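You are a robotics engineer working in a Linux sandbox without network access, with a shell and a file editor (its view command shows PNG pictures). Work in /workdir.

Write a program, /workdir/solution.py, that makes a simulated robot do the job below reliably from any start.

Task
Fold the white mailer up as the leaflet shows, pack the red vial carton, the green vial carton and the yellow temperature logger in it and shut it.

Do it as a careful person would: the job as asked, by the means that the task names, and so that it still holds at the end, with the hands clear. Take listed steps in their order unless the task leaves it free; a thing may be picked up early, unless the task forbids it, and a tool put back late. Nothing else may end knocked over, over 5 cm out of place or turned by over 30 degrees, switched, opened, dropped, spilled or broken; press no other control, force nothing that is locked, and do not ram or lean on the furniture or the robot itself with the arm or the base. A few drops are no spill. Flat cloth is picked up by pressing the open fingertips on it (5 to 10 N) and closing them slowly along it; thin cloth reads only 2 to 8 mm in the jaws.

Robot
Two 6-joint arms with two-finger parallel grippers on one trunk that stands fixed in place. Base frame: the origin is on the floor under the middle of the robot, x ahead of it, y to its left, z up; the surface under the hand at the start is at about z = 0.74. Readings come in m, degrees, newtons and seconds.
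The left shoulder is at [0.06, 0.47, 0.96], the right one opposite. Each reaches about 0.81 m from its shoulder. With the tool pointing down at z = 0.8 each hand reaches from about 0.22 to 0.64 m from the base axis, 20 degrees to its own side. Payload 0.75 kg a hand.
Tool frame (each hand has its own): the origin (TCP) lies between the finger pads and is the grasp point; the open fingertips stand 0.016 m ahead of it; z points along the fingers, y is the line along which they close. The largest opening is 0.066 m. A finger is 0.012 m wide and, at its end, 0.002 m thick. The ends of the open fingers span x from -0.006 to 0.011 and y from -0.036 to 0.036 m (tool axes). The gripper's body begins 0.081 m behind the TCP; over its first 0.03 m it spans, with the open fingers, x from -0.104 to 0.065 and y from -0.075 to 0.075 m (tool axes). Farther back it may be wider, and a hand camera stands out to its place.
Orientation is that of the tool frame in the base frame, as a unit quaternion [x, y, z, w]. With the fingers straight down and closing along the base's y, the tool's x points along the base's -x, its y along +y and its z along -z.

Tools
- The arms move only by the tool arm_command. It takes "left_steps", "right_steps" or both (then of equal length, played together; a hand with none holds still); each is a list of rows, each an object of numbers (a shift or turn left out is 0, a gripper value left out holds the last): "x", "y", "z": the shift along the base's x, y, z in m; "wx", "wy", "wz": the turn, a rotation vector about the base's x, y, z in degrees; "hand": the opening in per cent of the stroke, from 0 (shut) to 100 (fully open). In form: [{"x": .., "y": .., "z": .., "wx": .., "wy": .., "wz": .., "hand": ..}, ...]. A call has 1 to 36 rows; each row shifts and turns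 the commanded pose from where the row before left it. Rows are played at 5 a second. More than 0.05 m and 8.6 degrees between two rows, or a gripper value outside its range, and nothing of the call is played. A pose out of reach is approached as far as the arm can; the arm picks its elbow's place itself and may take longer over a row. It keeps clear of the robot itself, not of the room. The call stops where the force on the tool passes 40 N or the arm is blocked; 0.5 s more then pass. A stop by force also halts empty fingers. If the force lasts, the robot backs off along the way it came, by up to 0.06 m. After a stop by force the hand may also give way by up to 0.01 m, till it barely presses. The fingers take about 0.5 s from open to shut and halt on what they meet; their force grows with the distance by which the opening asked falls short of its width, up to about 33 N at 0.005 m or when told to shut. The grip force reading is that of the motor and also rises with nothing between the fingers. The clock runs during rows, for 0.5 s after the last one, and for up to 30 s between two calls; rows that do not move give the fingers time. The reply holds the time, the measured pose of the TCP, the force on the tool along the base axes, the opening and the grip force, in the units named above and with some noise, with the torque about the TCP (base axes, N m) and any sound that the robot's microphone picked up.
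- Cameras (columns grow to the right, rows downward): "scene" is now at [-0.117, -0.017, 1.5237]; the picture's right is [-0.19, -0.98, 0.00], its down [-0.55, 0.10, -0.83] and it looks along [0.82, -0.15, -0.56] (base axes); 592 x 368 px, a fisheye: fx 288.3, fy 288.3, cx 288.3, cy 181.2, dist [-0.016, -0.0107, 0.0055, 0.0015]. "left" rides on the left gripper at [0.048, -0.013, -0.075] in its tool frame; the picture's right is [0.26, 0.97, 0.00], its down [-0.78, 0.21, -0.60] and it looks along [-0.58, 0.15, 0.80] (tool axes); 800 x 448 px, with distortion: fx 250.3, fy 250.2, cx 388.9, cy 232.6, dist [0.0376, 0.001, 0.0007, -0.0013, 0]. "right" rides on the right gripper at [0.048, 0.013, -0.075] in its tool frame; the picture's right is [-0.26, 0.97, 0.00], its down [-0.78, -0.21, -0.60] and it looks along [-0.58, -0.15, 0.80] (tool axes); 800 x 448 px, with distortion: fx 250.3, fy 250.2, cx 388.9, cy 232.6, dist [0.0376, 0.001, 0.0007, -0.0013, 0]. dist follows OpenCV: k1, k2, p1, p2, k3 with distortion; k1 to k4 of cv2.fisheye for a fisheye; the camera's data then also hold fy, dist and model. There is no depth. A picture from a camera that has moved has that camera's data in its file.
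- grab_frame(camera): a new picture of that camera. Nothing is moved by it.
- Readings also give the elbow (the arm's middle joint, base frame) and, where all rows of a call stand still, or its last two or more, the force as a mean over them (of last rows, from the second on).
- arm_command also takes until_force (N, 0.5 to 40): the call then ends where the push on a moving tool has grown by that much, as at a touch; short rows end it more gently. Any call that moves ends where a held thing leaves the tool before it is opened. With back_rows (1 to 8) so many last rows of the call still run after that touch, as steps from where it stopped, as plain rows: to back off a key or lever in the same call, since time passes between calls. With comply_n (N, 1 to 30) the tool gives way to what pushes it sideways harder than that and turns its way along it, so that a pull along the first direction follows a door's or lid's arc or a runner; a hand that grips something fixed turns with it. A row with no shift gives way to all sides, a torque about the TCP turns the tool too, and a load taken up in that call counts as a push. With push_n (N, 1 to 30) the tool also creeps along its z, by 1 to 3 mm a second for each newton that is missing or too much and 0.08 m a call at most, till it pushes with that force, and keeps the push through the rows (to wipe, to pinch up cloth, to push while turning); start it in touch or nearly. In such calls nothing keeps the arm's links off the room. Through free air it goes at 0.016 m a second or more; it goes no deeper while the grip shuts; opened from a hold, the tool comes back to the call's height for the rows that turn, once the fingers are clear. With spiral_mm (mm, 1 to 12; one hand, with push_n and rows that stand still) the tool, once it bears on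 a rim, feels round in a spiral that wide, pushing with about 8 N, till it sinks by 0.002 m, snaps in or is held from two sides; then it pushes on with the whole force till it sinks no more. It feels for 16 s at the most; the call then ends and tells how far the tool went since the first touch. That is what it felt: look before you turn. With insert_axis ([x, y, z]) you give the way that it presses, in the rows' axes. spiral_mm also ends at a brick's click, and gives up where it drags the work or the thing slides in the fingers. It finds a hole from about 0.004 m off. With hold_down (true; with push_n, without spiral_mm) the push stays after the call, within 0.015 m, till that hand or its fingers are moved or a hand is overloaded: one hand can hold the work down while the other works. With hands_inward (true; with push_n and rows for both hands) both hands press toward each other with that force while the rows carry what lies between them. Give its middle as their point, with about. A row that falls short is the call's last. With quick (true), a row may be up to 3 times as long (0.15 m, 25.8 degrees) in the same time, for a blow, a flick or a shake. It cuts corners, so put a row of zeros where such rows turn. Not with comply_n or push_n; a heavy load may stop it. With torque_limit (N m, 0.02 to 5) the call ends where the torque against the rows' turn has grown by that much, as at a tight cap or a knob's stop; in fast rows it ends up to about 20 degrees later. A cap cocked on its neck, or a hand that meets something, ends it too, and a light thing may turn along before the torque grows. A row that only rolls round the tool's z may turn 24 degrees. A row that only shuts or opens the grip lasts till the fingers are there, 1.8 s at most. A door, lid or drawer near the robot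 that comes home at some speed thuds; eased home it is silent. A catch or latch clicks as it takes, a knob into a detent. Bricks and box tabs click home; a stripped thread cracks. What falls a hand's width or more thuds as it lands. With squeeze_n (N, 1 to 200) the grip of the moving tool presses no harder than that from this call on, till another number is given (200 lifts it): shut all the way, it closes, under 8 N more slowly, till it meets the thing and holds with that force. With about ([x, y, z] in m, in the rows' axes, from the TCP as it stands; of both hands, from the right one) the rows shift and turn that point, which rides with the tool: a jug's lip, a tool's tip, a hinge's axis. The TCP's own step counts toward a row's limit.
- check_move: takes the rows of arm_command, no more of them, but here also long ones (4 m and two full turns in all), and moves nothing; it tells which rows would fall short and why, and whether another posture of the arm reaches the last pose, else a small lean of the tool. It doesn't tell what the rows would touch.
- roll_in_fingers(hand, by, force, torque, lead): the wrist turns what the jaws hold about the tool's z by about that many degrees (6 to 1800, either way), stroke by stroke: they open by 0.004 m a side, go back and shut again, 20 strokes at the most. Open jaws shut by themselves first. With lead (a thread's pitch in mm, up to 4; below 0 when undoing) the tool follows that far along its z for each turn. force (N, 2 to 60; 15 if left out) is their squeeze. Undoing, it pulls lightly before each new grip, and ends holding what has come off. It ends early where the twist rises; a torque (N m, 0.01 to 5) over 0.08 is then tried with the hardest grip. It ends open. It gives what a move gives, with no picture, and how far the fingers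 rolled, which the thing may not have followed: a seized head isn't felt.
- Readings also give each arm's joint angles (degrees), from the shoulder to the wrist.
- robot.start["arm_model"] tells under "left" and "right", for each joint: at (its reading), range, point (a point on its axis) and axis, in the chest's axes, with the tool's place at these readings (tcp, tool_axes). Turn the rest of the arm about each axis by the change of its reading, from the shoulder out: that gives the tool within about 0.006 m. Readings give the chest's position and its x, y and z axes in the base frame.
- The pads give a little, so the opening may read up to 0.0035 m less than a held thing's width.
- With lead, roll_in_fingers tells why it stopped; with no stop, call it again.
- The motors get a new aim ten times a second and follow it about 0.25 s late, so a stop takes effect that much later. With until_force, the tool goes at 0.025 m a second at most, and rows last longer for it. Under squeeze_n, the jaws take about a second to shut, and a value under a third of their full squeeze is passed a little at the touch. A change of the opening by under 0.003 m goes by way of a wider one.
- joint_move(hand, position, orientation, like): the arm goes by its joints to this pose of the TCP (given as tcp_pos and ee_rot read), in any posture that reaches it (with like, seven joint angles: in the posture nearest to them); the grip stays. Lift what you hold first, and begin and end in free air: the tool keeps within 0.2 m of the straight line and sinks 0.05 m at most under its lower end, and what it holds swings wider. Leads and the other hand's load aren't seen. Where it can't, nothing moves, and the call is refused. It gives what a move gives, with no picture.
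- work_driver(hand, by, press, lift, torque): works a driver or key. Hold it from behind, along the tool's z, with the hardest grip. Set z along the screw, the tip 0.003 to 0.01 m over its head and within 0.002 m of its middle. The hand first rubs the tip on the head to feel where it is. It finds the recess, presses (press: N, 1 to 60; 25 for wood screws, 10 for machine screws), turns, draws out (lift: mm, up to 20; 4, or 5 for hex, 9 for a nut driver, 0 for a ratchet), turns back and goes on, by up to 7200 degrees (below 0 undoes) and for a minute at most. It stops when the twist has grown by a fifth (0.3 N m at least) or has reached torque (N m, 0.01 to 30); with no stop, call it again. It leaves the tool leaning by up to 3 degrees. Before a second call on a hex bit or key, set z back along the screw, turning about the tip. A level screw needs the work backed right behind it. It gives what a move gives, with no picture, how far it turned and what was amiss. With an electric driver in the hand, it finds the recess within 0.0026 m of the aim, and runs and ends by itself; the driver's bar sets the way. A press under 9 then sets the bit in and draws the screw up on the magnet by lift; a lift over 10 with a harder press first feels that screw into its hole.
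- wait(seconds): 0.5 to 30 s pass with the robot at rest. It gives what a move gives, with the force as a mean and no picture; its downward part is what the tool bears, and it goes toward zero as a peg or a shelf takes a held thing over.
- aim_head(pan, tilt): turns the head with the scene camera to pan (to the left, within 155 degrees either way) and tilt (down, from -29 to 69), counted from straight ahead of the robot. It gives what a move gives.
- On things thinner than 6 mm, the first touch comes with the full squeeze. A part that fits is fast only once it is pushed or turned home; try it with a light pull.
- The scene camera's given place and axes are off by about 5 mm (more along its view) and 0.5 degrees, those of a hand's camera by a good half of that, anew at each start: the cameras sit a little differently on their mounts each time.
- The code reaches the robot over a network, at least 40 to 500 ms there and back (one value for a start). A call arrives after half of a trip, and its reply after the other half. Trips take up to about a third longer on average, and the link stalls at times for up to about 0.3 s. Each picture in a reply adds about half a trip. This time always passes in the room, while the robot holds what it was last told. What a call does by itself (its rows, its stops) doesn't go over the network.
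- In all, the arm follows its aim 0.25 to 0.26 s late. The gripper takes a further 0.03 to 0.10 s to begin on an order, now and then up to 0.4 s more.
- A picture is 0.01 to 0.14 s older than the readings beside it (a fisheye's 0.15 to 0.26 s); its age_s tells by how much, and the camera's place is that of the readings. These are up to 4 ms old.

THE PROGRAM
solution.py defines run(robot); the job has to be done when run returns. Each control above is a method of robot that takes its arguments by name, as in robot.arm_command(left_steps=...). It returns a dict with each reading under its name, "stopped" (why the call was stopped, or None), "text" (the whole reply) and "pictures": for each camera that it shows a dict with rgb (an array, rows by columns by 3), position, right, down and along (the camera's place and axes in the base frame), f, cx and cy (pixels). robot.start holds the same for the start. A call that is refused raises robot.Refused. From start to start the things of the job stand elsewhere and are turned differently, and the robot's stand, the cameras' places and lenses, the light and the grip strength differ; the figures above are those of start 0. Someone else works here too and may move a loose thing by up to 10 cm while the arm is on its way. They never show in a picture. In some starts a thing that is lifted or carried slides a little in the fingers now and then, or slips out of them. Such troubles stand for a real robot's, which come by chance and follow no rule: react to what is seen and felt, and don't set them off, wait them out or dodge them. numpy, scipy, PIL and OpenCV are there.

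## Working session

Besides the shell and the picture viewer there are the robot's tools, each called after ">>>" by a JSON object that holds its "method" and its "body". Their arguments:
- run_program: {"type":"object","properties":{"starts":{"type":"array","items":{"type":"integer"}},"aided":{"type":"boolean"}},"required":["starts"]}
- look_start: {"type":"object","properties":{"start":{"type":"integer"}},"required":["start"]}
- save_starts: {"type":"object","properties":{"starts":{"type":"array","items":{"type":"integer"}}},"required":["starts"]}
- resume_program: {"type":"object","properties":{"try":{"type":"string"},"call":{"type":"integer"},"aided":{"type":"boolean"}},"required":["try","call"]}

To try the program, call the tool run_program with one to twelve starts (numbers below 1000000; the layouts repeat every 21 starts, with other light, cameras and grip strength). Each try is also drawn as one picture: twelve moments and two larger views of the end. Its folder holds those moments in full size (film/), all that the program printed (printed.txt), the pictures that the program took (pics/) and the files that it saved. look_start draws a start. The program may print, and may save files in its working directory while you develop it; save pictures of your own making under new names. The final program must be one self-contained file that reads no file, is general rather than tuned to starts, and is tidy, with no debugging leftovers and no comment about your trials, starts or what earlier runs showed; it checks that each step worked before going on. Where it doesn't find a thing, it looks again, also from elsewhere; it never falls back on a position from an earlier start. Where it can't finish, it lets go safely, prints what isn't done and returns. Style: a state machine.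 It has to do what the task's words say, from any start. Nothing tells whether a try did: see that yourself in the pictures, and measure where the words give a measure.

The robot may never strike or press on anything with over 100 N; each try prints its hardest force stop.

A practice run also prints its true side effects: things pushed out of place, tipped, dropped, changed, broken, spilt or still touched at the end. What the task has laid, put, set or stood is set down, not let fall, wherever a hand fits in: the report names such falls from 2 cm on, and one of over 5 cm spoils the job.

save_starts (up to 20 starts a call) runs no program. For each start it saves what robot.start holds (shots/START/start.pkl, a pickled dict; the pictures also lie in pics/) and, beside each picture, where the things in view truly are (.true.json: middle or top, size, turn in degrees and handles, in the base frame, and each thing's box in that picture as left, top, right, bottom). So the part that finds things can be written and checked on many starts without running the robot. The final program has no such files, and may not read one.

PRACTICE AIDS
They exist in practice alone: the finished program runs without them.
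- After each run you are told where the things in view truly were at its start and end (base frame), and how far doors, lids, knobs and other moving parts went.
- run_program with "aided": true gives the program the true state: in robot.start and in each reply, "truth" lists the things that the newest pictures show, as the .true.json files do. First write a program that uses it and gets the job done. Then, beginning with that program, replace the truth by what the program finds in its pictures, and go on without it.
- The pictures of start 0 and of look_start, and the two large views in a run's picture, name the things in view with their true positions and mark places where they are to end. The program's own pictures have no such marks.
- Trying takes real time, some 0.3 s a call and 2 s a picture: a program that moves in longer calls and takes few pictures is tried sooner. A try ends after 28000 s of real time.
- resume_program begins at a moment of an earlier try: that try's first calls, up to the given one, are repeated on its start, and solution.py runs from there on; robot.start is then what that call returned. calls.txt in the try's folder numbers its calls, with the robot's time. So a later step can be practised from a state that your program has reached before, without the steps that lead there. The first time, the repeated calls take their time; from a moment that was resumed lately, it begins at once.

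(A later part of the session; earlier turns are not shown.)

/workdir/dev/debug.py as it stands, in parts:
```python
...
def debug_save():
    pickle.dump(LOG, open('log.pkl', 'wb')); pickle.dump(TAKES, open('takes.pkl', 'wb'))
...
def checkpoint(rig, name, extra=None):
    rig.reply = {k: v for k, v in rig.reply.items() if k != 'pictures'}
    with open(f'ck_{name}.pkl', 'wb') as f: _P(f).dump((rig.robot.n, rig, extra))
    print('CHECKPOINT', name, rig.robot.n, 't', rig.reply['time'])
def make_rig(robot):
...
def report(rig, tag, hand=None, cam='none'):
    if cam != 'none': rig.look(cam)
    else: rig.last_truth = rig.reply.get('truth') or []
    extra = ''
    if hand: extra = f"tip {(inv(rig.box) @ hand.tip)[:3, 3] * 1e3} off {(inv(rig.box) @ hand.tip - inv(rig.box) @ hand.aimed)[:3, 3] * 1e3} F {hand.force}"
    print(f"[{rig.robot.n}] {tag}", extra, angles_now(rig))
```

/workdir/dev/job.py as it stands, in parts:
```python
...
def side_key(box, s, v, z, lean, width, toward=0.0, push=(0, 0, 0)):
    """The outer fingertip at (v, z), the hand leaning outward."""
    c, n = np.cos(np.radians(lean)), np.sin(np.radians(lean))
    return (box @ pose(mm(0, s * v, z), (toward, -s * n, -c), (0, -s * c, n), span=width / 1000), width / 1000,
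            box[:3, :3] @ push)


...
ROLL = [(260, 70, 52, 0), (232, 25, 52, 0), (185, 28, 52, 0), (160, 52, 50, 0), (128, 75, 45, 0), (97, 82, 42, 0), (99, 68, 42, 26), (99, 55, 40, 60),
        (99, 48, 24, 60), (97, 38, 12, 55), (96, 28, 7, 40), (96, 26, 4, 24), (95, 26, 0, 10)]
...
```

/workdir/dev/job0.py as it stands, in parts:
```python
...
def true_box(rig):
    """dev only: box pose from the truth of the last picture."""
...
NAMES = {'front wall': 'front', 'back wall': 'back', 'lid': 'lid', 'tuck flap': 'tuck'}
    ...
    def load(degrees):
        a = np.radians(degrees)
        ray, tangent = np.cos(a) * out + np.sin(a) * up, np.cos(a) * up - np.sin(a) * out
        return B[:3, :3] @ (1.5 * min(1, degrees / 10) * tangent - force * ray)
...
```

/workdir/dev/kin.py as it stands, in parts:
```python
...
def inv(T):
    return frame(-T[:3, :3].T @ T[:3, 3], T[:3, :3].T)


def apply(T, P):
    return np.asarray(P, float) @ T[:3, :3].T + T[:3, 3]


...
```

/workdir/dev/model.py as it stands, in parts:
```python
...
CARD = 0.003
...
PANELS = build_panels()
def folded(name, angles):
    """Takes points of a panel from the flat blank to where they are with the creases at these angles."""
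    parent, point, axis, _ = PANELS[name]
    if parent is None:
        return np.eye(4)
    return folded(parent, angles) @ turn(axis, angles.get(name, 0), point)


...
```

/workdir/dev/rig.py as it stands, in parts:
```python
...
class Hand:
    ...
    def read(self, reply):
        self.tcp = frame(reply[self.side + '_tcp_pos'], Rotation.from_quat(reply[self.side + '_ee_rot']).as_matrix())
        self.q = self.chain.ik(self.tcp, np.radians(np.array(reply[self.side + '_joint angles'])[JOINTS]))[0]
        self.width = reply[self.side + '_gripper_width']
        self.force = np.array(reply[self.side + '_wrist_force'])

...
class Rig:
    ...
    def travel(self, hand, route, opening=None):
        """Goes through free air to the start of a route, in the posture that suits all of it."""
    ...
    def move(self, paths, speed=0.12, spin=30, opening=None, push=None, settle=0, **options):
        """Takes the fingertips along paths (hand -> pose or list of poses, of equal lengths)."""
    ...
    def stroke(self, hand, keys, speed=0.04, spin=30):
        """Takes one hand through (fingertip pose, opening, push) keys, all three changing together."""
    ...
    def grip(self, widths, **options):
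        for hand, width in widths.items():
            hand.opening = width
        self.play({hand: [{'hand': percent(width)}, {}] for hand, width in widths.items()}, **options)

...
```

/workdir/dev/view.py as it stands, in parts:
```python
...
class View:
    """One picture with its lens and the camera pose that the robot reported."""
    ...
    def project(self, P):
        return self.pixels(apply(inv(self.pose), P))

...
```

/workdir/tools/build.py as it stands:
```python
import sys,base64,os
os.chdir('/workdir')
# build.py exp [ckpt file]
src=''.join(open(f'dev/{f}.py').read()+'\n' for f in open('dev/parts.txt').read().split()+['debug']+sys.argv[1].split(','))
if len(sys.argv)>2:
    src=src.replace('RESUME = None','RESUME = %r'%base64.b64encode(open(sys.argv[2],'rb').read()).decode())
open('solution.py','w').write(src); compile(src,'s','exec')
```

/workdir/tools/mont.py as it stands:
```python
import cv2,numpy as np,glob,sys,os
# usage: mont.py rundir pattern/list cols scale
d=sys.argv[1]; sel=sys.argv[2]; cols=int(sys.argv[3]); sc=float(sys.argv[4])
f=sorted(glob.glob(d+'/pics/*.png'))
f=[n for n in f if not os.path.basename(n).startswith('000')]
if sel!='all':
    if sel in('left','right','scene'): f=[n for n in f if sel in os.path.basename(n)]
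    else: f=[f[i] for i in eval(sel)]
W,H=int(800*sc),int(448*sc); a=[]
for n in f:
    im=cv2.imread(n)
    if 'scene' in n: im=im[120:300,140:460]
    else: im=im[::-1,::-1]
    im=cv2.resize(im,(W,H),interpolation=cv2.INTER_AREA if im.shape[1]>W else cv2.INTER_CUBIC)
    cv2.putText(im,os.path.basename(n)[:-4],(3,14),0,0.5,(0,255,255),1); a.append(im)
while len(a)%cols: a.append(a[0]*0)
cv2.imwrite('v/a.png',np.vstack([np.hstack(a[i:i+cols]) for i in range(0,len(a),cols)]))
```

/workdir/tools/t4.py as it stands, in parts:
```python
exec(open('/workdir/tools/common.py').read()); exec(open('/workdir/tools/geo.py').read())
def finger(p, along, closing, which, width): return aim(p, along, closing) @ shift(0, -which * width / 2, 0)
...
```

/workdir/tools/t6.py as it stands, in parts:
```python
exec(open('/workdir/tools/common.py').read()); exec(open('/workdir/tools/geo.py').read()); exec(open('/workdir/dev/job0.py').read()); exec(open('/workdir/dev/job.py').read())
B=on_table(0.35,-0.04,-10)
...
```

```bash
cd /workdir && for r in 039 040 041 042 043 044 045; do echo == $r; grep -h -E "roll|top " runs/${r}_start0/printed.txt | sed -E 's/tip \[[^]]*\] off \[[^]]*\] F \[[^]]*\]//; s/\| box.*//' | cut -c1-170; done; head -c 900 runs/056_start0/printed.txt;  python3 tools/mont.py runs/056_start0 all 3 0.6
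```

```text
== 039
[207] top  Rinner=-47 Rwall top=-10 Lfront ear=85 Router=46 Lback ear=90 front=76 Rback ear=90 Rfront ear=84 back=75 
[214] top  Rinner=-53 Rwall top=-10 Lfront ear=85 Router=52 Lback ear=90 front=76 Rfront ear=84 Rback ear=90 back=75 
[220] roll 0.0  Lfront ear=85 Lback ear=90 Rfront ear=87 front=76 Rback ear=90 Router=36 Rinner=-19 Rwing=14 back=75 
[222] roll 0.0602  Lfront ear=85 Rfront ear=87 Rback ear=90 Lback ear=90 front=76 Router=36 Rwing=14 back=75 Rinner=-19 
[224] roll 0.0562  Rfront ear=87 Lfront ear=85 Rback ear=90 Router=36 Lback ear=90 front=76 back=75 Rinner=-19 Rwing=14 
[226] roll 0.0246  Rfront ear=90 Router=36 Rback ear=90 Lfront ear=85 Lback ear=90 front=76 back=75 Rinner=-19 
[228] roll 0.0019  Rfront ear=89 Router=36 Rback ear=90 Lfront ear=85 Lback ear=90 front=75 Rinner=-19 back=75 
CHECKPOINT rolled 229 t 321.8
== 040
[221] roll 0.0  Rinner=-29 Lfront ear=85 Lback ear=90 Router=63 front=76 Rfront ear=87 Rback ear=90 back=75 Rwing=14 
[223] roll 0.0  Rinner=-15 Rwall top=4 Lfront ear=85 Router=92 Lback ear=90 Rfront ear=96 Rback ear=96 front=76 Rwing=14 back=75 
[225] roll 0.0599  Rwall top=15 Rinner=37 Lfront ear=85 Router=97 Rback ear=120 Rfront ear=120 Lback ear=90 front=74 Rwing=14 back=74 
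[227] roll 0.0569  Rinner=95 Rwall top=17 Router=95 Rfront ear=108 Lfront ear=85 Rback ear=108 Lback ear=90 front=73 back=73 Rwing=14 
[229] roll 0.0393  Rinner=119 Rwall top=8 Router=94 Rfront ear=104 Lfront ear=85 Rback ear=104 Lback ear=90 front=72 back=72 
[231] roll 0.0272  Rinner=119 Rwall top=27 Router=90 Rfront ear=89 Rback ear=89 Lfront ear=85 Lback ear=90 front=72 back=72 
CHECKPOINT rolled 232 t 326.3
== 041
[230] roll 0.0  Rinner=-29 Lfront ear=86 Lback ear=90 Router=65 Rwing=14 front=93 
[232] roll 0.0  Rinner=-9 Rwall top=9 Lfront ear=86 Lback ear=90 Router=90 Rwing=14 front=93 
[234] roll 0.0603  Rwall top=31 Rinner=36 Lfront ear=86 Router=90 Lback ear=91 Louter=3 Rwing=14 front=93 back=86 
[236] roll 0.0572  Rinner=57 Rwall top=53 Router=91 Rfront ear=111 Lfront ear=87 Lback ear=92 front=92 Rwing=14 
[238] roll 0.0244  Rinner=107 Router=90 Rfront ear=96 Rwall top=55 Lfront ear=95 Lback ear=98 front=91 back=85 
[240] roll 0.0081  Rinner=121 Router=90 Rfront ear=90 Rwall top=59 Lfront ear=97 Lback ear=100 front=91 Rwing=14 
CHECKPOINT rolled 241 t 338.0
== 042
[231] roll 0.0001  Rinner=-18 Lback ear=90 Lfront ear=79 Router=58 Rfront ear=88 Rback ear=90 
[233] roll 0.0001  Rinner=-15 Rwall top=7 Lback ear=90 Lfront ear=79 Router=90 Rback ear=90 Rwing=14 
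[235] roll 0.06  Rwall top=27 Lback ear=121 Rinner=23 Router=91 Lfront ear=92 Rback ear=92 Rwing=14 back=74 
[237] roll 0.0567  Rwall top=61 Router=90 Rinner=61 Lback ear=123 Rfront ear=92 Lfront ear=93 Rback ear=97 back=74 
    roll_over(rig,R); sync(rig)
  File "solution.py", line 1110, in roll_over
    rig.stroke(hand, part); report(rig, f'roll {hand.width}', hand, hand)
== 043
[222] roll 0.0001  Rinner=-14 Rwall top=4 Lfront ear=85 Router=91 Rfront ear=94 Lback ear=90 front=76 Rback ear=93 back=75 Rwing=14 
[224] roll 0.0602  Rwall top=15 Rinner=36 Lfront ear=85 Router=97 Rfront ear=119 front=74 Rback ear=119 back=74 Rwing=14 
[226] roll 0.0602  Rwall top=23 Rinner=56 Router=97 Rfront ear=118 Lfront ear=85 Rback ear=118 Lback ear=90 front=73 back=73 Rwing=14 
[244] roll 0.0563  Rinner=89 Rwall top=24 Rfront ear=96 Router=91 Lfront ear=85 Lback ear=90 Rback ear=95 front=83 
[246] roll 0.038  Rinner=120 Rfront ear=91 Router=90 Rwall top=21 Lfront ear=85 Lback ear=90 Rback ear=91 front=83 back=81 
    roll_home(rig,R); sync(rig)
  File "solution.py", line 1119, in roll_home
    rig.stroke(hand, part, speed=0.025); report(rig, f'roll {hand.width}', hand, hand)
== 044
[244] roll 0.0564  Rinner=85 Rwall top=24 Rfront ear=90 Router=90 Lfront ear=83 Lback ear=88 Rback ear=90 front=86 
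[246] roll 0.0429  Rinner=116 Rfront ear=90 Rwall top=21 Router=87 Lfront ear=88 Lback ear=90 Rback ear=89 front=86 
[248] roll 0.0229  Rinner=132 Rfront ear=90 Rwall top=23 Router=90 Lfront ear=89 Lback ear=90 Rback ear=90 front=85 Rwing=14 
[250] roll 0.0116  Rfront ear=90 Rinner=124 Router=90 Rwall top=50 Lfront ear=87 Lback ear=87 Rback ear=90 front=85 Rwing=14 
CHECKPOINT rolled 251 t 348.1
== 045
[279] top tip [   0.1 -165.4   42. ] off [ 0.1 -5.7 -5.3] F [-5.7 -8.5  1. ] Rinner=36 Lfront ear=90 Rwall top=13 back=88 front=91 Rback ear=91 Rfront ear=91 | box 397 -37 0 -6 t0
[287] top tip [  -3.2 -161.6   42.3] off [-3.2 -1.8 -5. ] F [-8.7 -7.4  0.6] Rinner=33 Rwall top=12 Lfront ear=90 Router=7 back=88 front=91 Rfront ear=91 Rback ear=91 | box 397 -37 0 -6 t0
   box [397.2 -36.7] -5.9 moved [1.6 6.3] 0.0 Lfront ear=90 Lback ear=59 back=88 front=91 Rinner=25 Rwall top=3 lid=-46 Lwing=8 
CHECKPOINT lifted 289 t 375.9
[293] roll 0.0 tip [  0.2 -98.8  79.3] off [ 0.2 -1.8 -2.7] F [-6.6 -6.9  3.7] Rinner=25 Rwall top=4 Lfront ear=90 Router=87 Rfront ear=91 back=88 front=91 lid=-46 | box 398 -37 0 -6 t0
[295] roll 0.0595 tip [  0.8 -78.2  72.5] off [ 0.8 -2.1 -1.7] F [-7.2 -8.2  4.3] Rwall top=14 Rinner=49 Lfront ear=90 Router=90 Rfront ear=91 Lback ear=59 back=88 front=91 | box 398 -37
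```

View /workdir/v/a.png

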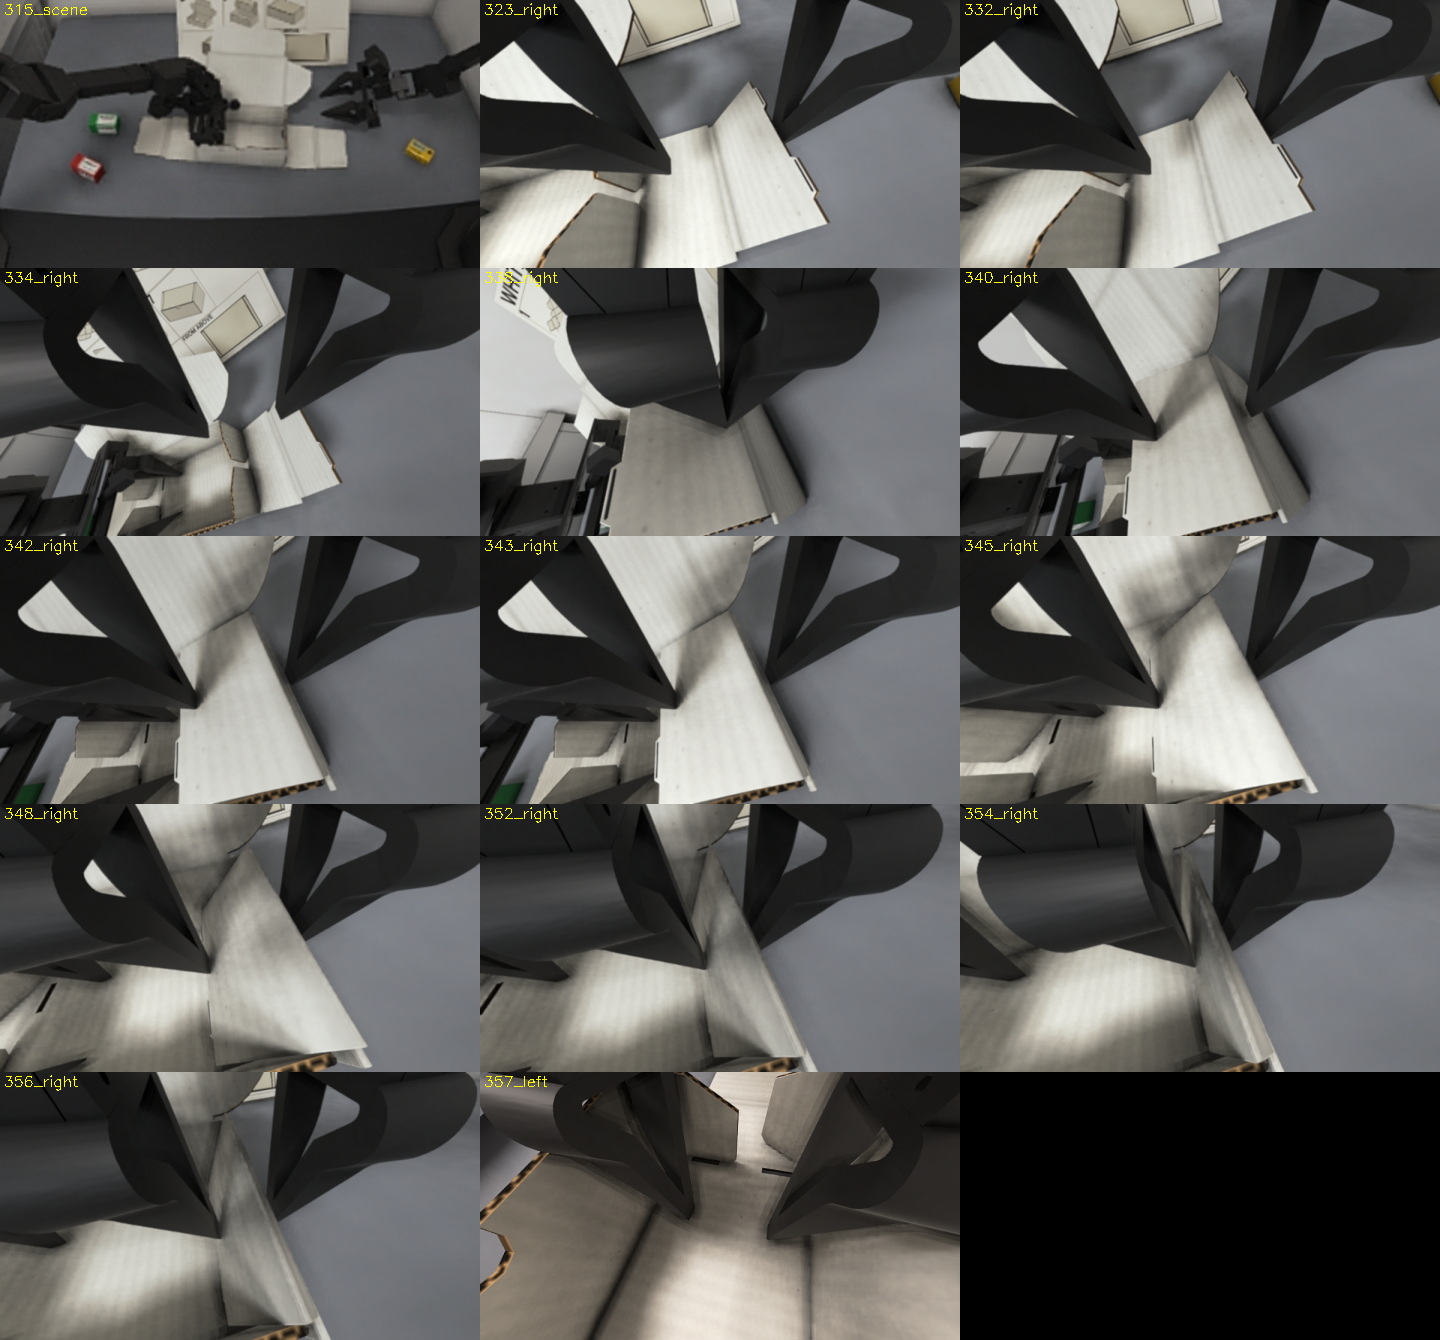

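```bash
cd /workdir && cat > dev/e4.py <<'EOF'
def run(robot):
  try:
    rig,_=make_rig(robot); L,R=rig.left,rig.right
    K=[(97,46,14,54),(96,42,6,36),(95,42,2,20),(95,42,0,10),(95,34,0,8,0,(0,0,-8)),(95,26,0,8,0,(0,0,-14)),(95,18,0,8,0,(0,0,-16)),(95,10,0,8,0,(0,0,-16))]
    for k in K:
        rig.stroke(R,[side_key(rig.box,-1,*k)],speed=0.025); report(rig,f'{k[:4]} {R.width}',R,R)
    rig.move({R:R.tip})
    rig.grip({R:0.03}); report(rig,'open',R,R); report(rig,'L',L,L)
  finally: debug_save()
EOF
python3 tools/build.py job0,job,e4 runs/056_start0/ck_over.pkl
```

```text
(no output)
```

>>> {"method": "resume_program", "body": {"try": "056_start0", "call": 298, "aided": true}}

```text
start 0: the program ran to its end; ended at 406 s after 22 calls; force stops 0; side effects: mailer is still touched; mailer right inner is still touched; picture: runs/057_start0/film.png
truly, at the start (base frame, m): white mailer middle [0.323, -0.028, 0.741], turned -106.0 degrees; red vial carton middle [0.319, 0.277, 0.756], turned -115.0 degrees; white mailer inside top [0.327, -0.029, 0.743], turned -106.0 degrees; green vial carton middle [0.436, 0.258, 0.756], turned -93.0 degrees; yellow temperature logger middle [0.35, -0.436, 0.749], turned -130.0 degrees; white mailer left wall top middle [0.367, 0.126, 0.741], turned to 0.0 degrees (shut 90.0, open 0.0); white mailer left outer wall middle [0.358, 0.092, 0.741], turned to -0.0 degrees (shut 90.0, open 0.0); white mailer left front ear middle [0.274, 0.105, 0.741], turned to -0.0 degrees (shut 90.0, open 0.0); white mailer left inner wall middle [0.377, 0.159, 0.741], turned to 0.0 degrees (shut 90.0, open 0.0); white mailer right back ear middle [0.372, -0.16, 0.741], turned to 0.0 degrees (shut 90.0, open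 0.0); white mailer right outer wall middle [0.288, -0.148, 0.741], turned to -0.0 degrees (shut 90.0, open 0.0); white mailer right wall top middle [0.278, -0.181, 0.741], turned to 0.0 degrees (shut 90.0, open 0.0); white mailer left back ear middle [0.435, 0.058, 0.741], turned to 0.0 degrees (shut 90.0, open 0.0); white mailer right inner wall middle [0.269, -0.214, 0.741], turned to 0.0 degrees (shut 90.0, open 0.0); white mailer back wall middle [0.405, -0.051, 0.741], turned to -0.0 degrees (shut 90.0, open 0.0); white mailer front wall middle [0.241, -0.004, 0.741], turned to 0.0 degrees (shut 90.0, open 0.0)
truly, at the end (base frame, m): white mailer middle [0.397, -0.039, 0.741], turned -96.0 degrees; red vial carton middle [0.319, 0.277, 0.756], turned -115.0 degrees; white mailer inside top [0.401, -0.039, 0.743], turned -96.0 degrees; green vial carton middle [0.436, 0.258, 0.756], turned -93.0 degrees; yellow temperature logger middle [0.35, -0.436, 0.749], turned -130.0 degrees; white mailer right outer wall middle [0.388, -0.131, 0.773], turned to 90.3 degrees (shut 90.0, open 0.0); white mailer right inner wall middle [0.389, -0.123, 0.778], turned to 120.5 degrees (shut 90.0, open 0.0); white mailer right front ear middle [0.359, -0.125, 0.771], turned to 89.8 degrees (shut 90.0, open 0.0); white mailer right wall top middle [0.388, -0.128, 0.807], turned to 54.1 degrees (shut 90.0, open 0.0); white mailer left front ear middle [0.377, 0.056, 0.771], turned to 85.3 degrees (shut 90.0, open 0.0); white mailer left back ear middle [0.442, 0.06, 0.772], turned to 58.6 degrees (shut 90.0, open 0.0); white mailer back wall middle [0.452, -0.044, 0.773], turned to 88.1 degrees (shut 90.0, open 0.0); white mailer front wall middle [0.344, -0.033, 0.773],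 turned to 91.3 degrees (shut 90.0, open 0.0); white mailer left outer wall middle [0.41, 0.086, 0.741], turned to -0.0 degrees (shut 90.0, open 0.0); white mailer left wall top middle [0.413, 0.12, 0.742], turned to 0.2 degrees (shut 90.0, open 0.0); white mailer right lid wing middle [0.481, -0.153, 0.841], turned to 1.1 degrees (shut 90.0, open 0.0)
truly, parts that move: white mailer left wall top turns from 90 (shut) to 0 (open) degrees: 0 at the start, 0 to 0.6 on the way, 0.2 at the end; white mailer left outer wall turns from 90 (shut) to 0 (open) degrees: -0 at the start, -0 to 0.8 on the way, -0 at the end; white mailer left front ear turns from 90 (shut) to 0 (open) degrees: -0 at the start, -0 to 90.6 on the way, 85.3 at the end; white mailer left inner wall turns from 90 (shut) to 0 (open) degrees: 0 at the start, 0 to 0 on the way, -0 at the end; white mailer right back ear turns from 90 (shut) to 0 (open) degrees: 0 at the start, 0 to 90.7 on the way, 90.6 at the end; white mailer right outer wall turns from 90 (shut) to 0 (open) degrees: -0 at the start, -0 to 90.5 on the way, 90.3 at the end; white mailer right wall top turns from 90 (shut) to 0 (open) degrees: 0 at the start, -0.1 to 59.5 on the way, 54.1 at the end; white mailer left back ear turns from 90 (shut) to 0 (open) degrees: 0 at the start, 0 to 58.8 on the way, 58.6 at the end
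[300] (97, 46, 14, 54) 0.0535 tip [ -0.2 -72.2  51.6] off [-0.2 -1.4 -1. ] F [ -8.  -10.3   3.3] Rinner=88 Rwall top=16 Router=90 Rfront ear=91 Lfront ear=90 Lback ear=59 back=88 front=91 | box 398 -37 0 -6 t0
[302] (96, 42, 6, 36) 0.0346 tip [  1.  -81.1  43.7] off [ 1.  -3.  -0.2] F [ -8.8 -12.    5.4] Rwall top=14 Rinner=115 Router=90 Rfront ear=91 Lfront ear=90 Lback ear=59 back=88 front=91 | box 398 -37 0 -6 t0
[304] (95, 42, 2, 20) 0.0233 tip [  0.9 -86.4  41.5] off [ 0.9 -1.4 -0.9] F [-6.6 -8.8  2.7] Rwall top=12 Rinner=138 Router=90 Rfront ear=90 Lfront ear=90 Lback ear=59 back=88 front=91 | box 399 -37 0 -5 t0
[306] (95, 42, 0, 10) 0.0137 tip [  0.3 -90.2  40.9] off [ 0.3 -0.2 -1.1] F [-6.7 -8.2  1.9] Rwall top=28 Rinner=134 Router=90 Rfront ear=90 Lfront ear=90 Lback ear=59 back=88 front=91 | box 398 -37 0 -5 t0
[308] (95, 34, 0, 8) 0.0122 tip [  0.5 -91.6  37.2] off [ 0.6 -0.6  3.2] F [ 1.3  1.6 20.7] Rwall top=46 Rinner=126 Router=90 Rfront ear=90 Lfront ear=90 Lback ear=59 back=88 front=91 | box 398 -37 0 -5 t0
<309> stopped in row 2 (right hand): the held thing left the tool; the commanded pose is now the measured one
<310> stopped (right hand): the held thing left the tool; the commanded pose is now the measured one
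[312] (95, 26, 0, 8) 0.0102 tip [ -7.2 -99.4   5.1] off [ -7.2  -8.4 -20.9] F [3.1 6.1 6.2] Router=90 Rinner=122 Rfront ear=90 Rwall top=58 Lfront ear=87 Lback ear=59 back=88 front=91 | box 397 -43 0 -6 t0
[314] (95, 18, 0, 8) 0.0101 tip [  -8.  -100.4    1.1] off [ -8.   -9.4 -16.9] F [-4.5 -2.2 14. ] Router=90 Rinner=121 Rfront ear=90 Rwall top=58 Lfront ear=86 Lback ear=59 back=88 front=91 | box 397 -44 0 -6 t0
[316] (95, 10, 0, 8) 0.0097 tip [  -7.8 -100.2    0.8] off [-7.8 -9.2 -9.2] F [-10.9  -7.1  25.3] Router=90 Rinner=120 Rfront ear=90 Rwall top=59 Lfront ear=85 Lback ear=59 back=88 front=91 | box 397 -44 0 -6 t0
[319] open tip [  -7.2 -100.4    2. ] off [ 0.6 -0.2  1.2] F [2.4 2.  1.3] Router=90 Rinner=120 Rfront ear=90 Rwall top=54 Lfront ear=85 Lback ear=59 back=88 front=91 | box 397 -39 0 -6 t0
[320] L tip [ 2.4 36.   2.5] off [ 4.8  6.6 -2. ] F [ 0.7 -1.3 -0.6] Router=90 Rinner=120 Rfront ear=90 Rwall top=54 Lfront ear=85 Lback ear=59 back=88 front=91 | box 397 -39 0 -6 t0
```

```bash
cd /workdir && ls runs/042_start0 runs/041_start0 | head -30; cat runs/042_start0/printed.txt | cut -c1-260 | head -20; cat runs/041_start0/printed.txt | cut -c1-260 | head -20; cat runs/057_start0/calls.txt | tail -16 | cut -c1-250; python3 tools/mont.py runs/042_start0 all 3 0.6
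```

```text
runs/041_start0:
calls.txt
ck_rolled.pkl
ck_stood.pkl
film.png
log.pkl
printed.txt
solution.py
takes.pkl

runs/042_start0:
calls.txt
ck_stood.pkl
film.png
log.pkl
printed.txt
solution.py
takes.pkl
[225] stood 0.0296 tip [ 1.3 98.7 46.1] off [-4.   7.7 -6.5] F [ 5.9 -3.5 14.2] Lback ear=90 Lfront ear=78 Rinner=-19 Rwing=14 back=75 front=93 | box 384 -31 0 2 t0
   box [384.2 -27.7] 1.9 moved [-7.7  4.2] 3.4 Lback ear=90 Lfront ear=78 Rinner=-19 Rwing=14 back=75 front=93 
CHECKPOINT stood 226 t 319.5
[231] roll 0.0001 tip [ -16.1 -161.7   50.2] off [-0.1 -1.7 -1.8] F [-1.7 -2.2 -6.8] Rinner=-18 Lback ear=90 Lfront ear=79 Router=58 Rfront ear=88 Rback ear=90 | box 384 -31 1 2 t0
[233] roll 0.0001 tip [ -15.9 -101.9   77.9] off [ 0.1 -4.9 -4.1] F [-4.6 -8.2 -1.7] Rinner=-15 Rwall top=7 Lback ear=90 Lfront ear=79 Router=90 Rback ear=90 Rwing=14 | box 384 -31 2 2 t1
[235] roll 0.06 tip [-15.3 -76.8  72.1] off [ 0.7 -2.7 -2.2] F [-6.9 -9.8  4.3] Rwall top=27 Lback ear=121 Rinner=23 Router=91 Lfront ear=92 Rback ear=92 Rwing=14 back=74 | box 378 -9 3 3 t2
[237] roll 0.0567 tip [-15.5 -69.6  45.8] off [0.5 0.5 2.1] F [-4.2 -5.7  6.4] Rwall top=61 Router=90 Rinner=61 Lback ear=123 Rfront ear=92 Lfront ear=93 Rback ear=97 back=74 | box 378 -7 0 3 t0
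<238> stopped in row 5 (right hand): the held thing left the tool; the commanded pose is now the measured one
Traceback (most recent call last):
  File "solution.py", line 1138, in run
    roll_over(rig,R); sync(rig)
    ~~~~~~~~~^^^^^^^
  File "solution.py", line 1110, in roll_over
    rig.stroke(hand, part); report(rig, f'roll {hand.width}', hand, hand)
    ~~~~~~~~~~^^^^^^^^^^^^
  File "solution.py", line 688, in stroke
[224] stood 0.0234 tip [ 0.7 92.4 50.7] off [ 0.7  1.4 -0.3] F [ 2.2  0.4 26.4] Lfront ear=85 Lback ear=90 Rwing=14 Rinner=-19 front=93 back=86 | box 392 -33 0 -2 t0
   box [391.9 -29.5] -1.5 moved [0.1 2.6] 0.0 Lfront ear=85 Lback ear=90 Rwing=14 Rinner=-19 front=93 back=86 
CHECKPOINT stood 225 t 319.0
[230] roll 0.0 tip [  -3.8 -162.    49.9] off [-0.8 -2.  -2.1] F [-2.9 -3.2 -6.7] Rinner=-29 Lfront ear=86 Lback ear=90 Router=65 Rwing=14 front=93 | box 392 -33 0 -1 t0
[232] roll 0.0 tip [  -1.9 -101.4   78.7] off [ 1.1 -4.4 -3.3] F [ -7.3 -10.2   3.6] Rinner=-9 Rwall top=9 Lfront ear=86 Lback ear=90 Router=90 Rwing=14 front=93 | box 392 -33 1 -1 t0
[234] roll 0.0603 tip [ -1.3 -76.9  72.9] off [ 1.7 -2.9 -1.4] F [ -6.3 -10.    5.4] Rwall top=31 Rinner=36 Lfront ear=86 Router=90 Lback ear=91 Louter=3 Rwing=14 front=93 back=86 | box 392 -33 3 -1 t2
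[236] roll 0.0572 tip [  0.5 -73.7  44.1] off [ 3.5 -3.3  3. ] F [ -6.5 -12.7   8.8] Rinner=57 Rwall top=53 Router=91 Rfront ear=111 Lfront ear=87 Lback ear=92 front=92 Rwing=14 | box 393 -33 0 -1 t0
[238] roll 0.0244 tip [  0.4 -83.9  21.8] off [3.4 0.2 2.5] F [-2.3 -7.1  6.2] Rinner=107 Router=90 Rfront ear=96 Rwall top=55 Lfront ear=95 Lback ear=98 front=91 back=85 | box 393 -27 0 -1 t0
[240] roll 0.0081 tip [ -0.1 -89.8  19.6] off [2.9 0.2 1.6] F [-3.1 -8.2  3.4] Rinner=121 Router=90 Rfront ear=90 Rwall top=59 Lfront ear=97 Lback ear=100 front=91 Rwing=14 | box 393 -26 0 -1 t0
   box [393.1 -25.9] -0.7 moved [1.2 3.6] 0.8 Rinner=121 Router=90 Rfront ear=90 Rwall top=59 Lfront ear=97 Lback ear=100 front=91 Rwing=14 
CHECKPOINT rolled 241 t 338.0
305 395.2 s arm_command
306 395.3 s grab_frame
307 396.6 s arm_command
308 396.7 s grab_frame
309 398.1 s arm_command
310 399.1 s joint_move
311 399.9 s joint_move
312 400.0 s grab_frame
313 401.1 s arm_command
314 401.2 s grab_frame
315 402.3 s arm_command
316 402.4 s grab_frame
317 403.3 s arm_command
318 405.3 s arm_command
319 405.4 s grab_frame
320 405.6 s grab_frameTraceback (most recent call last):
  File "/workdir/tools/mont.py", line 17, in <module>
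    cv2.imwrite('v/a.png',np.vstack([np.hstack(a[i:i+cols]) for i in range(0,len(a),cols)]))
                          ~~~~~~~~~^^^^^^^^^^^^^^^^^^^^^^^^^^^^^^^^^^^^^^^^^^^^^^^^^^^^^^^^
    return _nx.concatenate(arrs, 0, dtype=dtype, casting=casting)
           ~~~~~~~~~~~~~~~^^^^^^^^^^^^^^^^^^^^^^^^^^^^^^^^^^^^^^^
ValueError: need at least one array to concatenate
```

View /workdir/v/a.png

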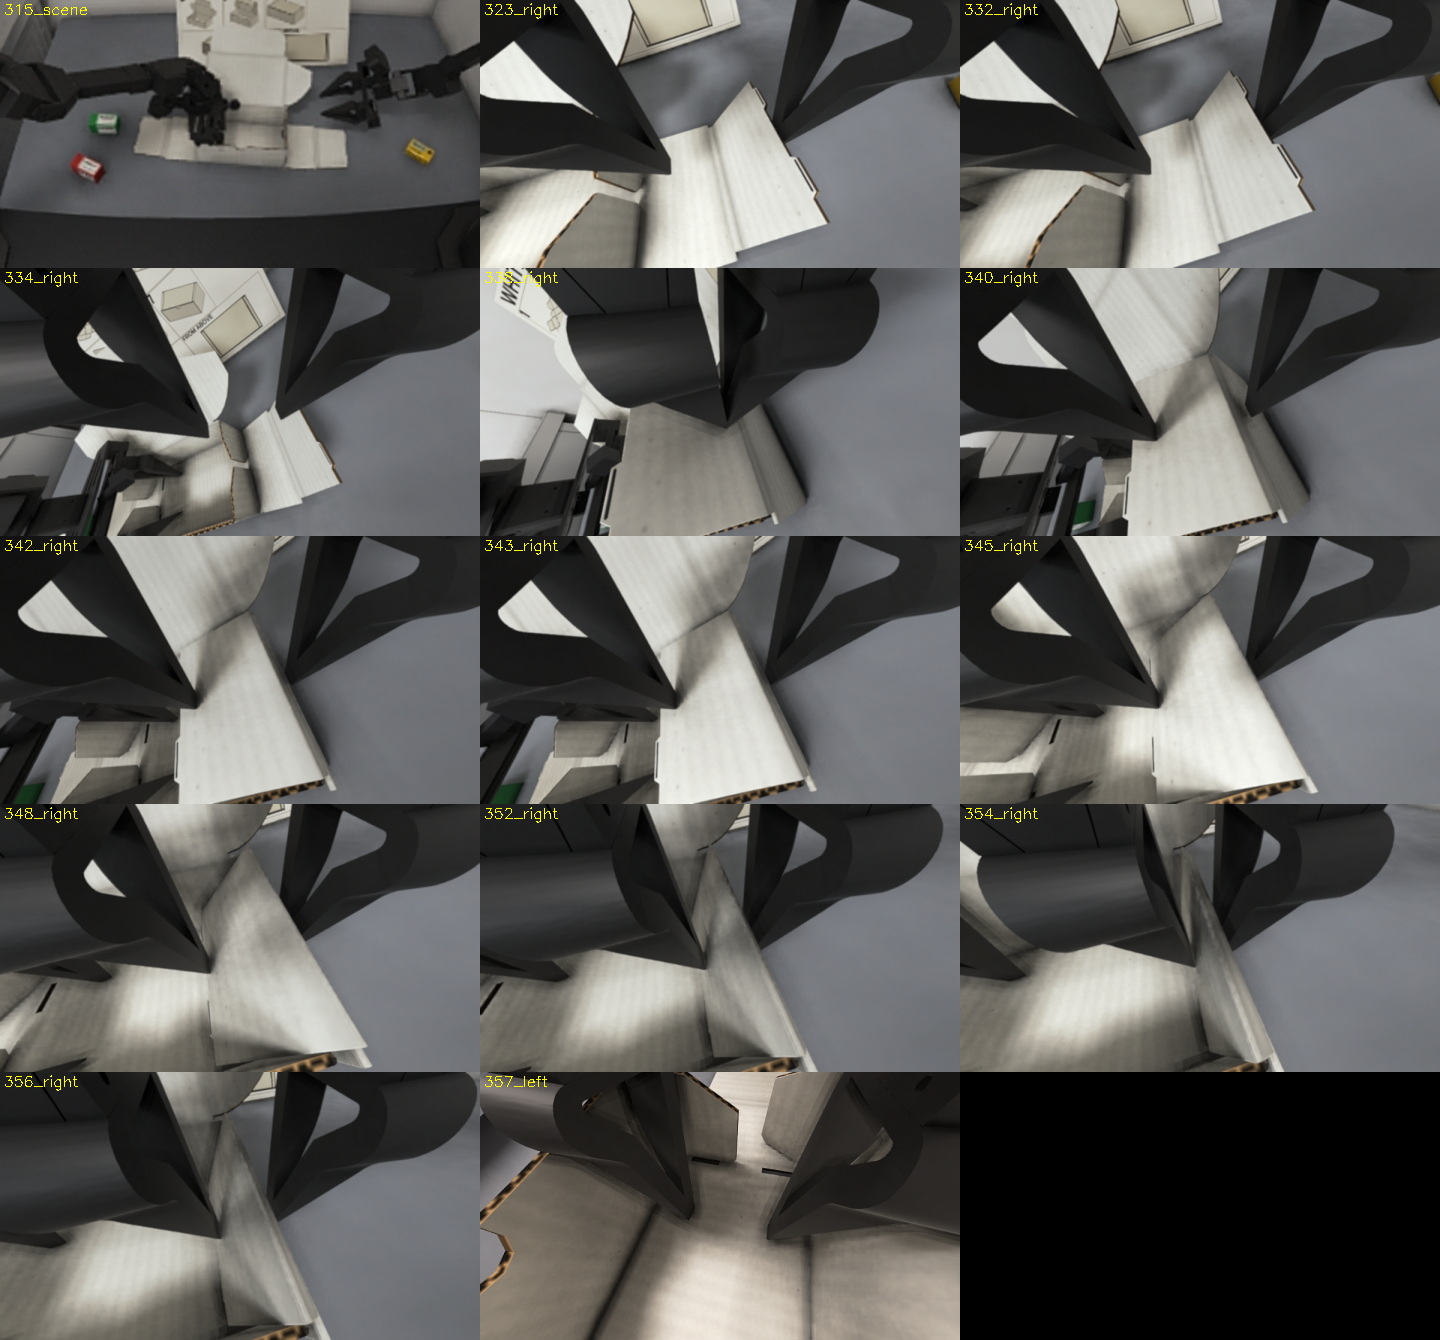

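```bash
cd /workdir && cat >> dev/job.py <<'EOF'


def roll_key(box, s, angle, r, lean, outer=95.5):
    """The outer fingertip at the side wall, the inner one on the rolled part, r from its crease."""
    half, a, b = np.radians([angle / 2, angle, lean])
    v = 93.2 - 6.8 * np.sin(half) - r * np.sin(a) + 2.5 * np.cos(a)
    z = 64.6 + 6.8 * np.cos(half) + r * np.cos(a) + 2.5 * np.sin(a)
    width = (outer - v) / np.cos(b)
    return side_key(box, s, outer, z - width * np.sin(b), lean, width)
EOF
cat > dev/e4.py <<'EOF'
def run(robot):
  try:
    rig,_=make_rig(robot); L,R=rig.left,rig.right
    roll = [side_key(rig.box, -1, *key) for key in ROLL[:6]]
    K=[(30,12,42),(60,17,42),(90,23,38),(120,32,27),(145,42,16),(165,50,7),(184,57,0)]
    keys=[roll_key(rig.box,-1,*k) for k in K]
    rig.travel(R,[k[0] for k in roll+keys],0)
    rig.stroke(R,roll[1:]); report(rig,'up',R,R)
    checkpoint(rig,'up')
    for k,key in zip(K,keys):
        rig.stroke(R,[key],speed=0.025); report(rig,f'{k} {R.width}',R,R)
    rig.grip({R:0.03}); report(rig,'open',R,R)
  finally: debug_save()
EOF
python3 tools/build.py job0,job,e4 runs/056_start0/ck_lifted.pkl
```

```text
(no output)
```

>>> {"method": "resume_program", "body": {"try": "056_start0", "call": 289, "aided": true}}

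```text
start 0: the program ran to its end; ended at 402 s after 22 calls; force stops 0; side effects: mailer is still touched; mailer right inner is still touched; picture: runs/058_start0/film.png
truly, at the start (base frame, m): white mailer middle [0.323, -0.028, 0.741], turned -106.0 degrees; red vial carton middle [0.319, 0.277, 0.756], turned -115.0 degrees; white mailer inside top [0.327, -0.029, 0.743], turned -106.0 degrees; green vial carton middle [0.436, 0.258, 0.756], turned -93.0 degrees; yellow temperature logger middle [0.35, -0.436, 0.749], turned -130.0 degrees; white mailer left wall top middle [0.367, 0.126, 0.741], turned to 0.0 degrees (shut 90.0, open 0.0); white mailer left outer wall middle [0.358, 0.092, 0.741], turned to -0.0 degrees (shut 90.0, open 0.0); white mailer left front ear middle [0.274, 0.105, 0.741], turned to -0.0 degrees (shut 90.0, open 0.0); white mailer left inner wall middle [0.377, 0.159, 0.741], turned to 0.0 degrees (shut 90.0, open 0.0); white mailer right back ear middle [0.372, -0.16, 0.741], turned to 0.0 degrees (shut 90.0, open 0.0); white mailer right outer wall middle [0.288, -0.148, 0.741], turned to -0.0 degrees (shut 90.0, open 0.0); white mailer right wall top middle [0.278, -0.181, 0.741], turned to 0.0 degrees (shut 90.0, open 0.0); white mailer left back ear middle [0.435, 0.058, 0.741], turned to 0.0 degrees (shut 90.0, open 0.0); white mailer right inner wall middle [0.269, -0.214, 0.741], turned to 0.0 degrees (shut 90.0, open 0.0); white mailer back wall middle [0.405, -0.051, 0.741], turned to -0.0 degrees (shut 90.0, open 0.0); white mailer front wall middle [0.241, -0.004, 0.741], turned to 0.0 degrees (shut 90.0, open 0.0)
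truly, at the end (base frame, m): white mailer middle [0.399, -0.036, 0.741], turned -95.0 degrees; red vial carton middle [0.319, 0.277, 0.756], turned -115.0 degrees; white mailer inside top [0.403, -0.037, 0.743], turned -95.0 degrees; green vial carton middle [0.436, 0.258, 0.756], turned -93.0 degrees; yellow temperature logger middle [0.35, -0.436, 0.749], turned -130.0 degrees; white mailer right outer wall middle [0.391, -0.129, 0.773], turned to 89.9 degrees (shut 90.0, open 0.0); white mailer right inner wall middle [0.392, -0.118, 0.779], turned to 121.2 degrees (shut 90.0, open 0.0); white mailer right front ear middle [0.362, -0.124, 0.771], turned to 89.5 degrees (shut 90.0, open 0.0); white mailer right wall top middle [0.391, -0.127, 0.807], turned to 45.4 degrees (shut 90.0, open 0.0); white mailer left front ear middle [0.378, 0.055, 0.771], turned to 90.4 degrees (shut 90.0, open 0.0); white mailer left back ear middle [0.443, 0.062, 0.772], turned to 58.6 degrees (shut 90.0, open 0.0); white mailer back wall middle [0.454, -0.041, 0.773], turned to 88.0 degrees (shut 90.0, open 0.0); white mailer front wall middle [0.346, -0.032, 0.773], turned to 91.0 degrees (shut 90.0, open 0.0); white mailer left outer wall middle [0.41, 0.088, 0.742], turned to 0.7 degrees (shut 90.0, open 0.0); white mailer left wall top middle [0.413, 0.123, 0.742], turned to 0.2 degrees (shut 90.0, open 0.0); white mailer right lid wing middle [0.484, -0.15, 0.84], turned to 1.1 degrees (shut 90.0, open 0.0)
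truly, parts that move: white mailer left wall top turns from 90 (shut) to 0 (open) degrees: 0 at the start, 0 to 0.6 on the way, 0.2 at the end; white mailer left outer wall turns from 90 (shut) to 0 (open) degrees: -0 at the start, -0 to 0.8 on the way, 0.7 at the end; white mailer left front ear turns from 90 (shut) to 0 (open) degrees: -0 at the start, -0 to 90.6 on the way, 90.4 at the end; white mailer left inner wall turns from 90 (shut) to 0 (open) degrees: 0 at the start, 0 to 0 on the way, -0 at the end; white mailer right back ear turns from 90 (shut) to 0 (open) degrees: 0 at the start, 0 to 90.7 on the way, 90.5 at the end; white mailer right outer wall turns from 90 (shut) to 0 (open) degrees: -0 at the start, -0 to 90.7 on the way, 89.9 at the end; white mailer right wall top turns from 90 (shut) to 0 (open) degrees: 0 at the start, -0.1 to 57 on the way, 45.4 at the end; white mailer left back ear turns from 90 (shut) to 0 (open) degrees: 0 at the start, 0 to 58.8 on the way, 58.6 at the end
[293] up tip [  0.4 -98.9  79.3] off [ 0.4 -1.9 -2.7] F [-8.9 -6.5  3.6] Rinner=26 Rwall top=4 Lfront ear=90 Router=86 Lback ear=59 Rfront ear=91 back=88 front=91 | box 398 -37 0 -6 t0
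CHECKPOINT up 293 t 385.0
[295] (30, 12, 42) 0.0109 tip [  0.6 -92.4  77.9] off [ 0.6 -0.8 -1.3] F [-8.5 -7.7  4.2] Rwall top=8 Rinner=33 Lfront ear=90 Router=90 Lback ear=59 back=88 front=91 lid=-46 | box 398 -37 0 -6 t0
[297] (60, 17, 42) 0.0253 tip [  1.5 -88.1  72. ] off [ 1.5 -2.2 -0.5] F [ -8.2 -11.8   9.3] Rwall top=14 Rinner=46 Router=90 Lfront ear=90 Rfront ear=92 Lback ear=59 back=88 front=91 | box 398 -37 0 -6 t0
[299] (90, 23, 38) 0.0392 tip [  2.8 -82.8  60.8] off [ 2.8 -2.3  0.6] F [-6.5 -9.4  7.9] Rwall top=15 Rinner=70 Router=91 Lfront ear=90 Rfront ear=101 Lback ear=59 back=88 front=91 | box 398 -37 0 -5 t0
[301] (120, 32, 27) 0.0418 tip [  2.1 -79.5  45.2] off [ 2.1 -2.6  0.5] F [-6.5 -9.4  5.7] Rwall top=15 Rinner=100 Router=91 Rfront ear=97 Lfront ear=90 Lback ear=59 back=88 front=91 | box 398 -37 0 -5 t0
[303] (145, 42, 16) 0.036 tip [ -0.9 -80.5  26.1] off [-0.9 -2.5 -2.6] F [-4.  -4.1  4.5] Rinner=131 Router=90 Rwall top=10 Rfront ear=90 Lfront ear=90 Lback ear=59 back=88 front=91 | box 399 -37 0 -5 t0
<304> stopped in row 4 (right hand): the held thing left the tool; the commanded pose is now the measured one
[307] (165, 50, 7) 0.0256 tip [  1.  -85.3  16.3] off [ 1. -2. -0.] F [-7.8 -9.2  7.4] Rinner=134 Router=90 Rfront ear=90 Rwall top=25 Lfront ear=90 Lback ear=59 back=88 front=91 | box 399 -37 0 -5 t0
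[309] (184, 57, 0) 0.0087 tip [  1.4 -93.   12.9] off [ 1.4 -1.3  5.6] F [-6.1 -8.1 14.4] Router=90 Rinner=122 Rfront ear=90 Rwall top=57 Lfront ear=90 Lback ear=59 back=88 front=91 | box 399 -36 0 -5 t0
[311] open tip [  0.6 -91.5   7.1] off [ 0.6  0.2 -0.2] F [-1.5 -2.7  4.7] Router=90 Rinner=121 Rfront ear=90 Rwall top=45 Lfront ear=90 Lback ear=59 back=88 front=91 | box 399 -36 0 -5 t0
```

```bash
cd /workdir && cat tools/common.py; cat > tools/ov.py <<'EOF'
# ov.py RUN idx[,idx] x0 y0 x1 y1 scale : overlay of the model (truth angles) on logged pictures
exec(open('/workdir/tools/common.py').read()); exec(open('/workdir/dev/job0.py').read())
import sys
L=pickle.load(open(f'/workdir/runs/{sys.argv[1]}/log.pkl','rb'))
x0,y0,x1,y1,sc=map(int,sys.argv[3:8]); out=[]; ang={}
class R: pass
for i,e in enumerate(L):
    for t in e['truth'] or []:
        n=t['name'].replace('white mailer ','')
        if 'now' in t and n in NAMES: ang[NAMES[n]]=t['now']
    if i not in eval('['+sys.argv[2]+']'): continue
    r=R(); r.last_truth=e['truth']; B=true_box(r); v=View(e['pic']); v.pose=e['pose']
    im=cv2.resize(np.ascontiguousarray(v.rgb[y0:y1,x0:x1,::-1]),None,fx=sc,fy=sc,interpolation=cv2.INTER_CUBIC); im2=im.copy()
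    for p in PANELS:
        o=PANELS[p][3]
        for z in (0,CARD):
            P=np.vstack([np.linspace(a,b,8) for a,b in zip(o,np.roll(o,-1,0))]); P=apply(B@folded(p,ang),np.c_[P,np.full(len(P),z)])
            if apply(inv(v.pose),P)[:,2].min()<0.02: continue
            px=(v.project(P)-(x0,y0)+.5)*sc
            cv2.polylines(im2,[np.round(px).astype(np.int32)],True,(0,0,255) if 'ear' in p else (255,0,0) if 'top' in p else (0,200,0),1)
    out.append(np.hstack([im[::-1,::-1],im2[::-1,::-1]]))
cv2.imwrite('/workdir/v/a.png',np.vstack(out))
EOF
python3 tools/ov.py 058_start0 2,3 130 0 480 200 2
```

```text
import sys,pickle,json,os
for f in open('/workdir/dev/parts.txt').read().split(): exec(compile(open(f'/workdir/dev/{f}.py').read(),f,'exec'))
np.set_printoptions(suppress=True,precision=2,linewidth=200)
```

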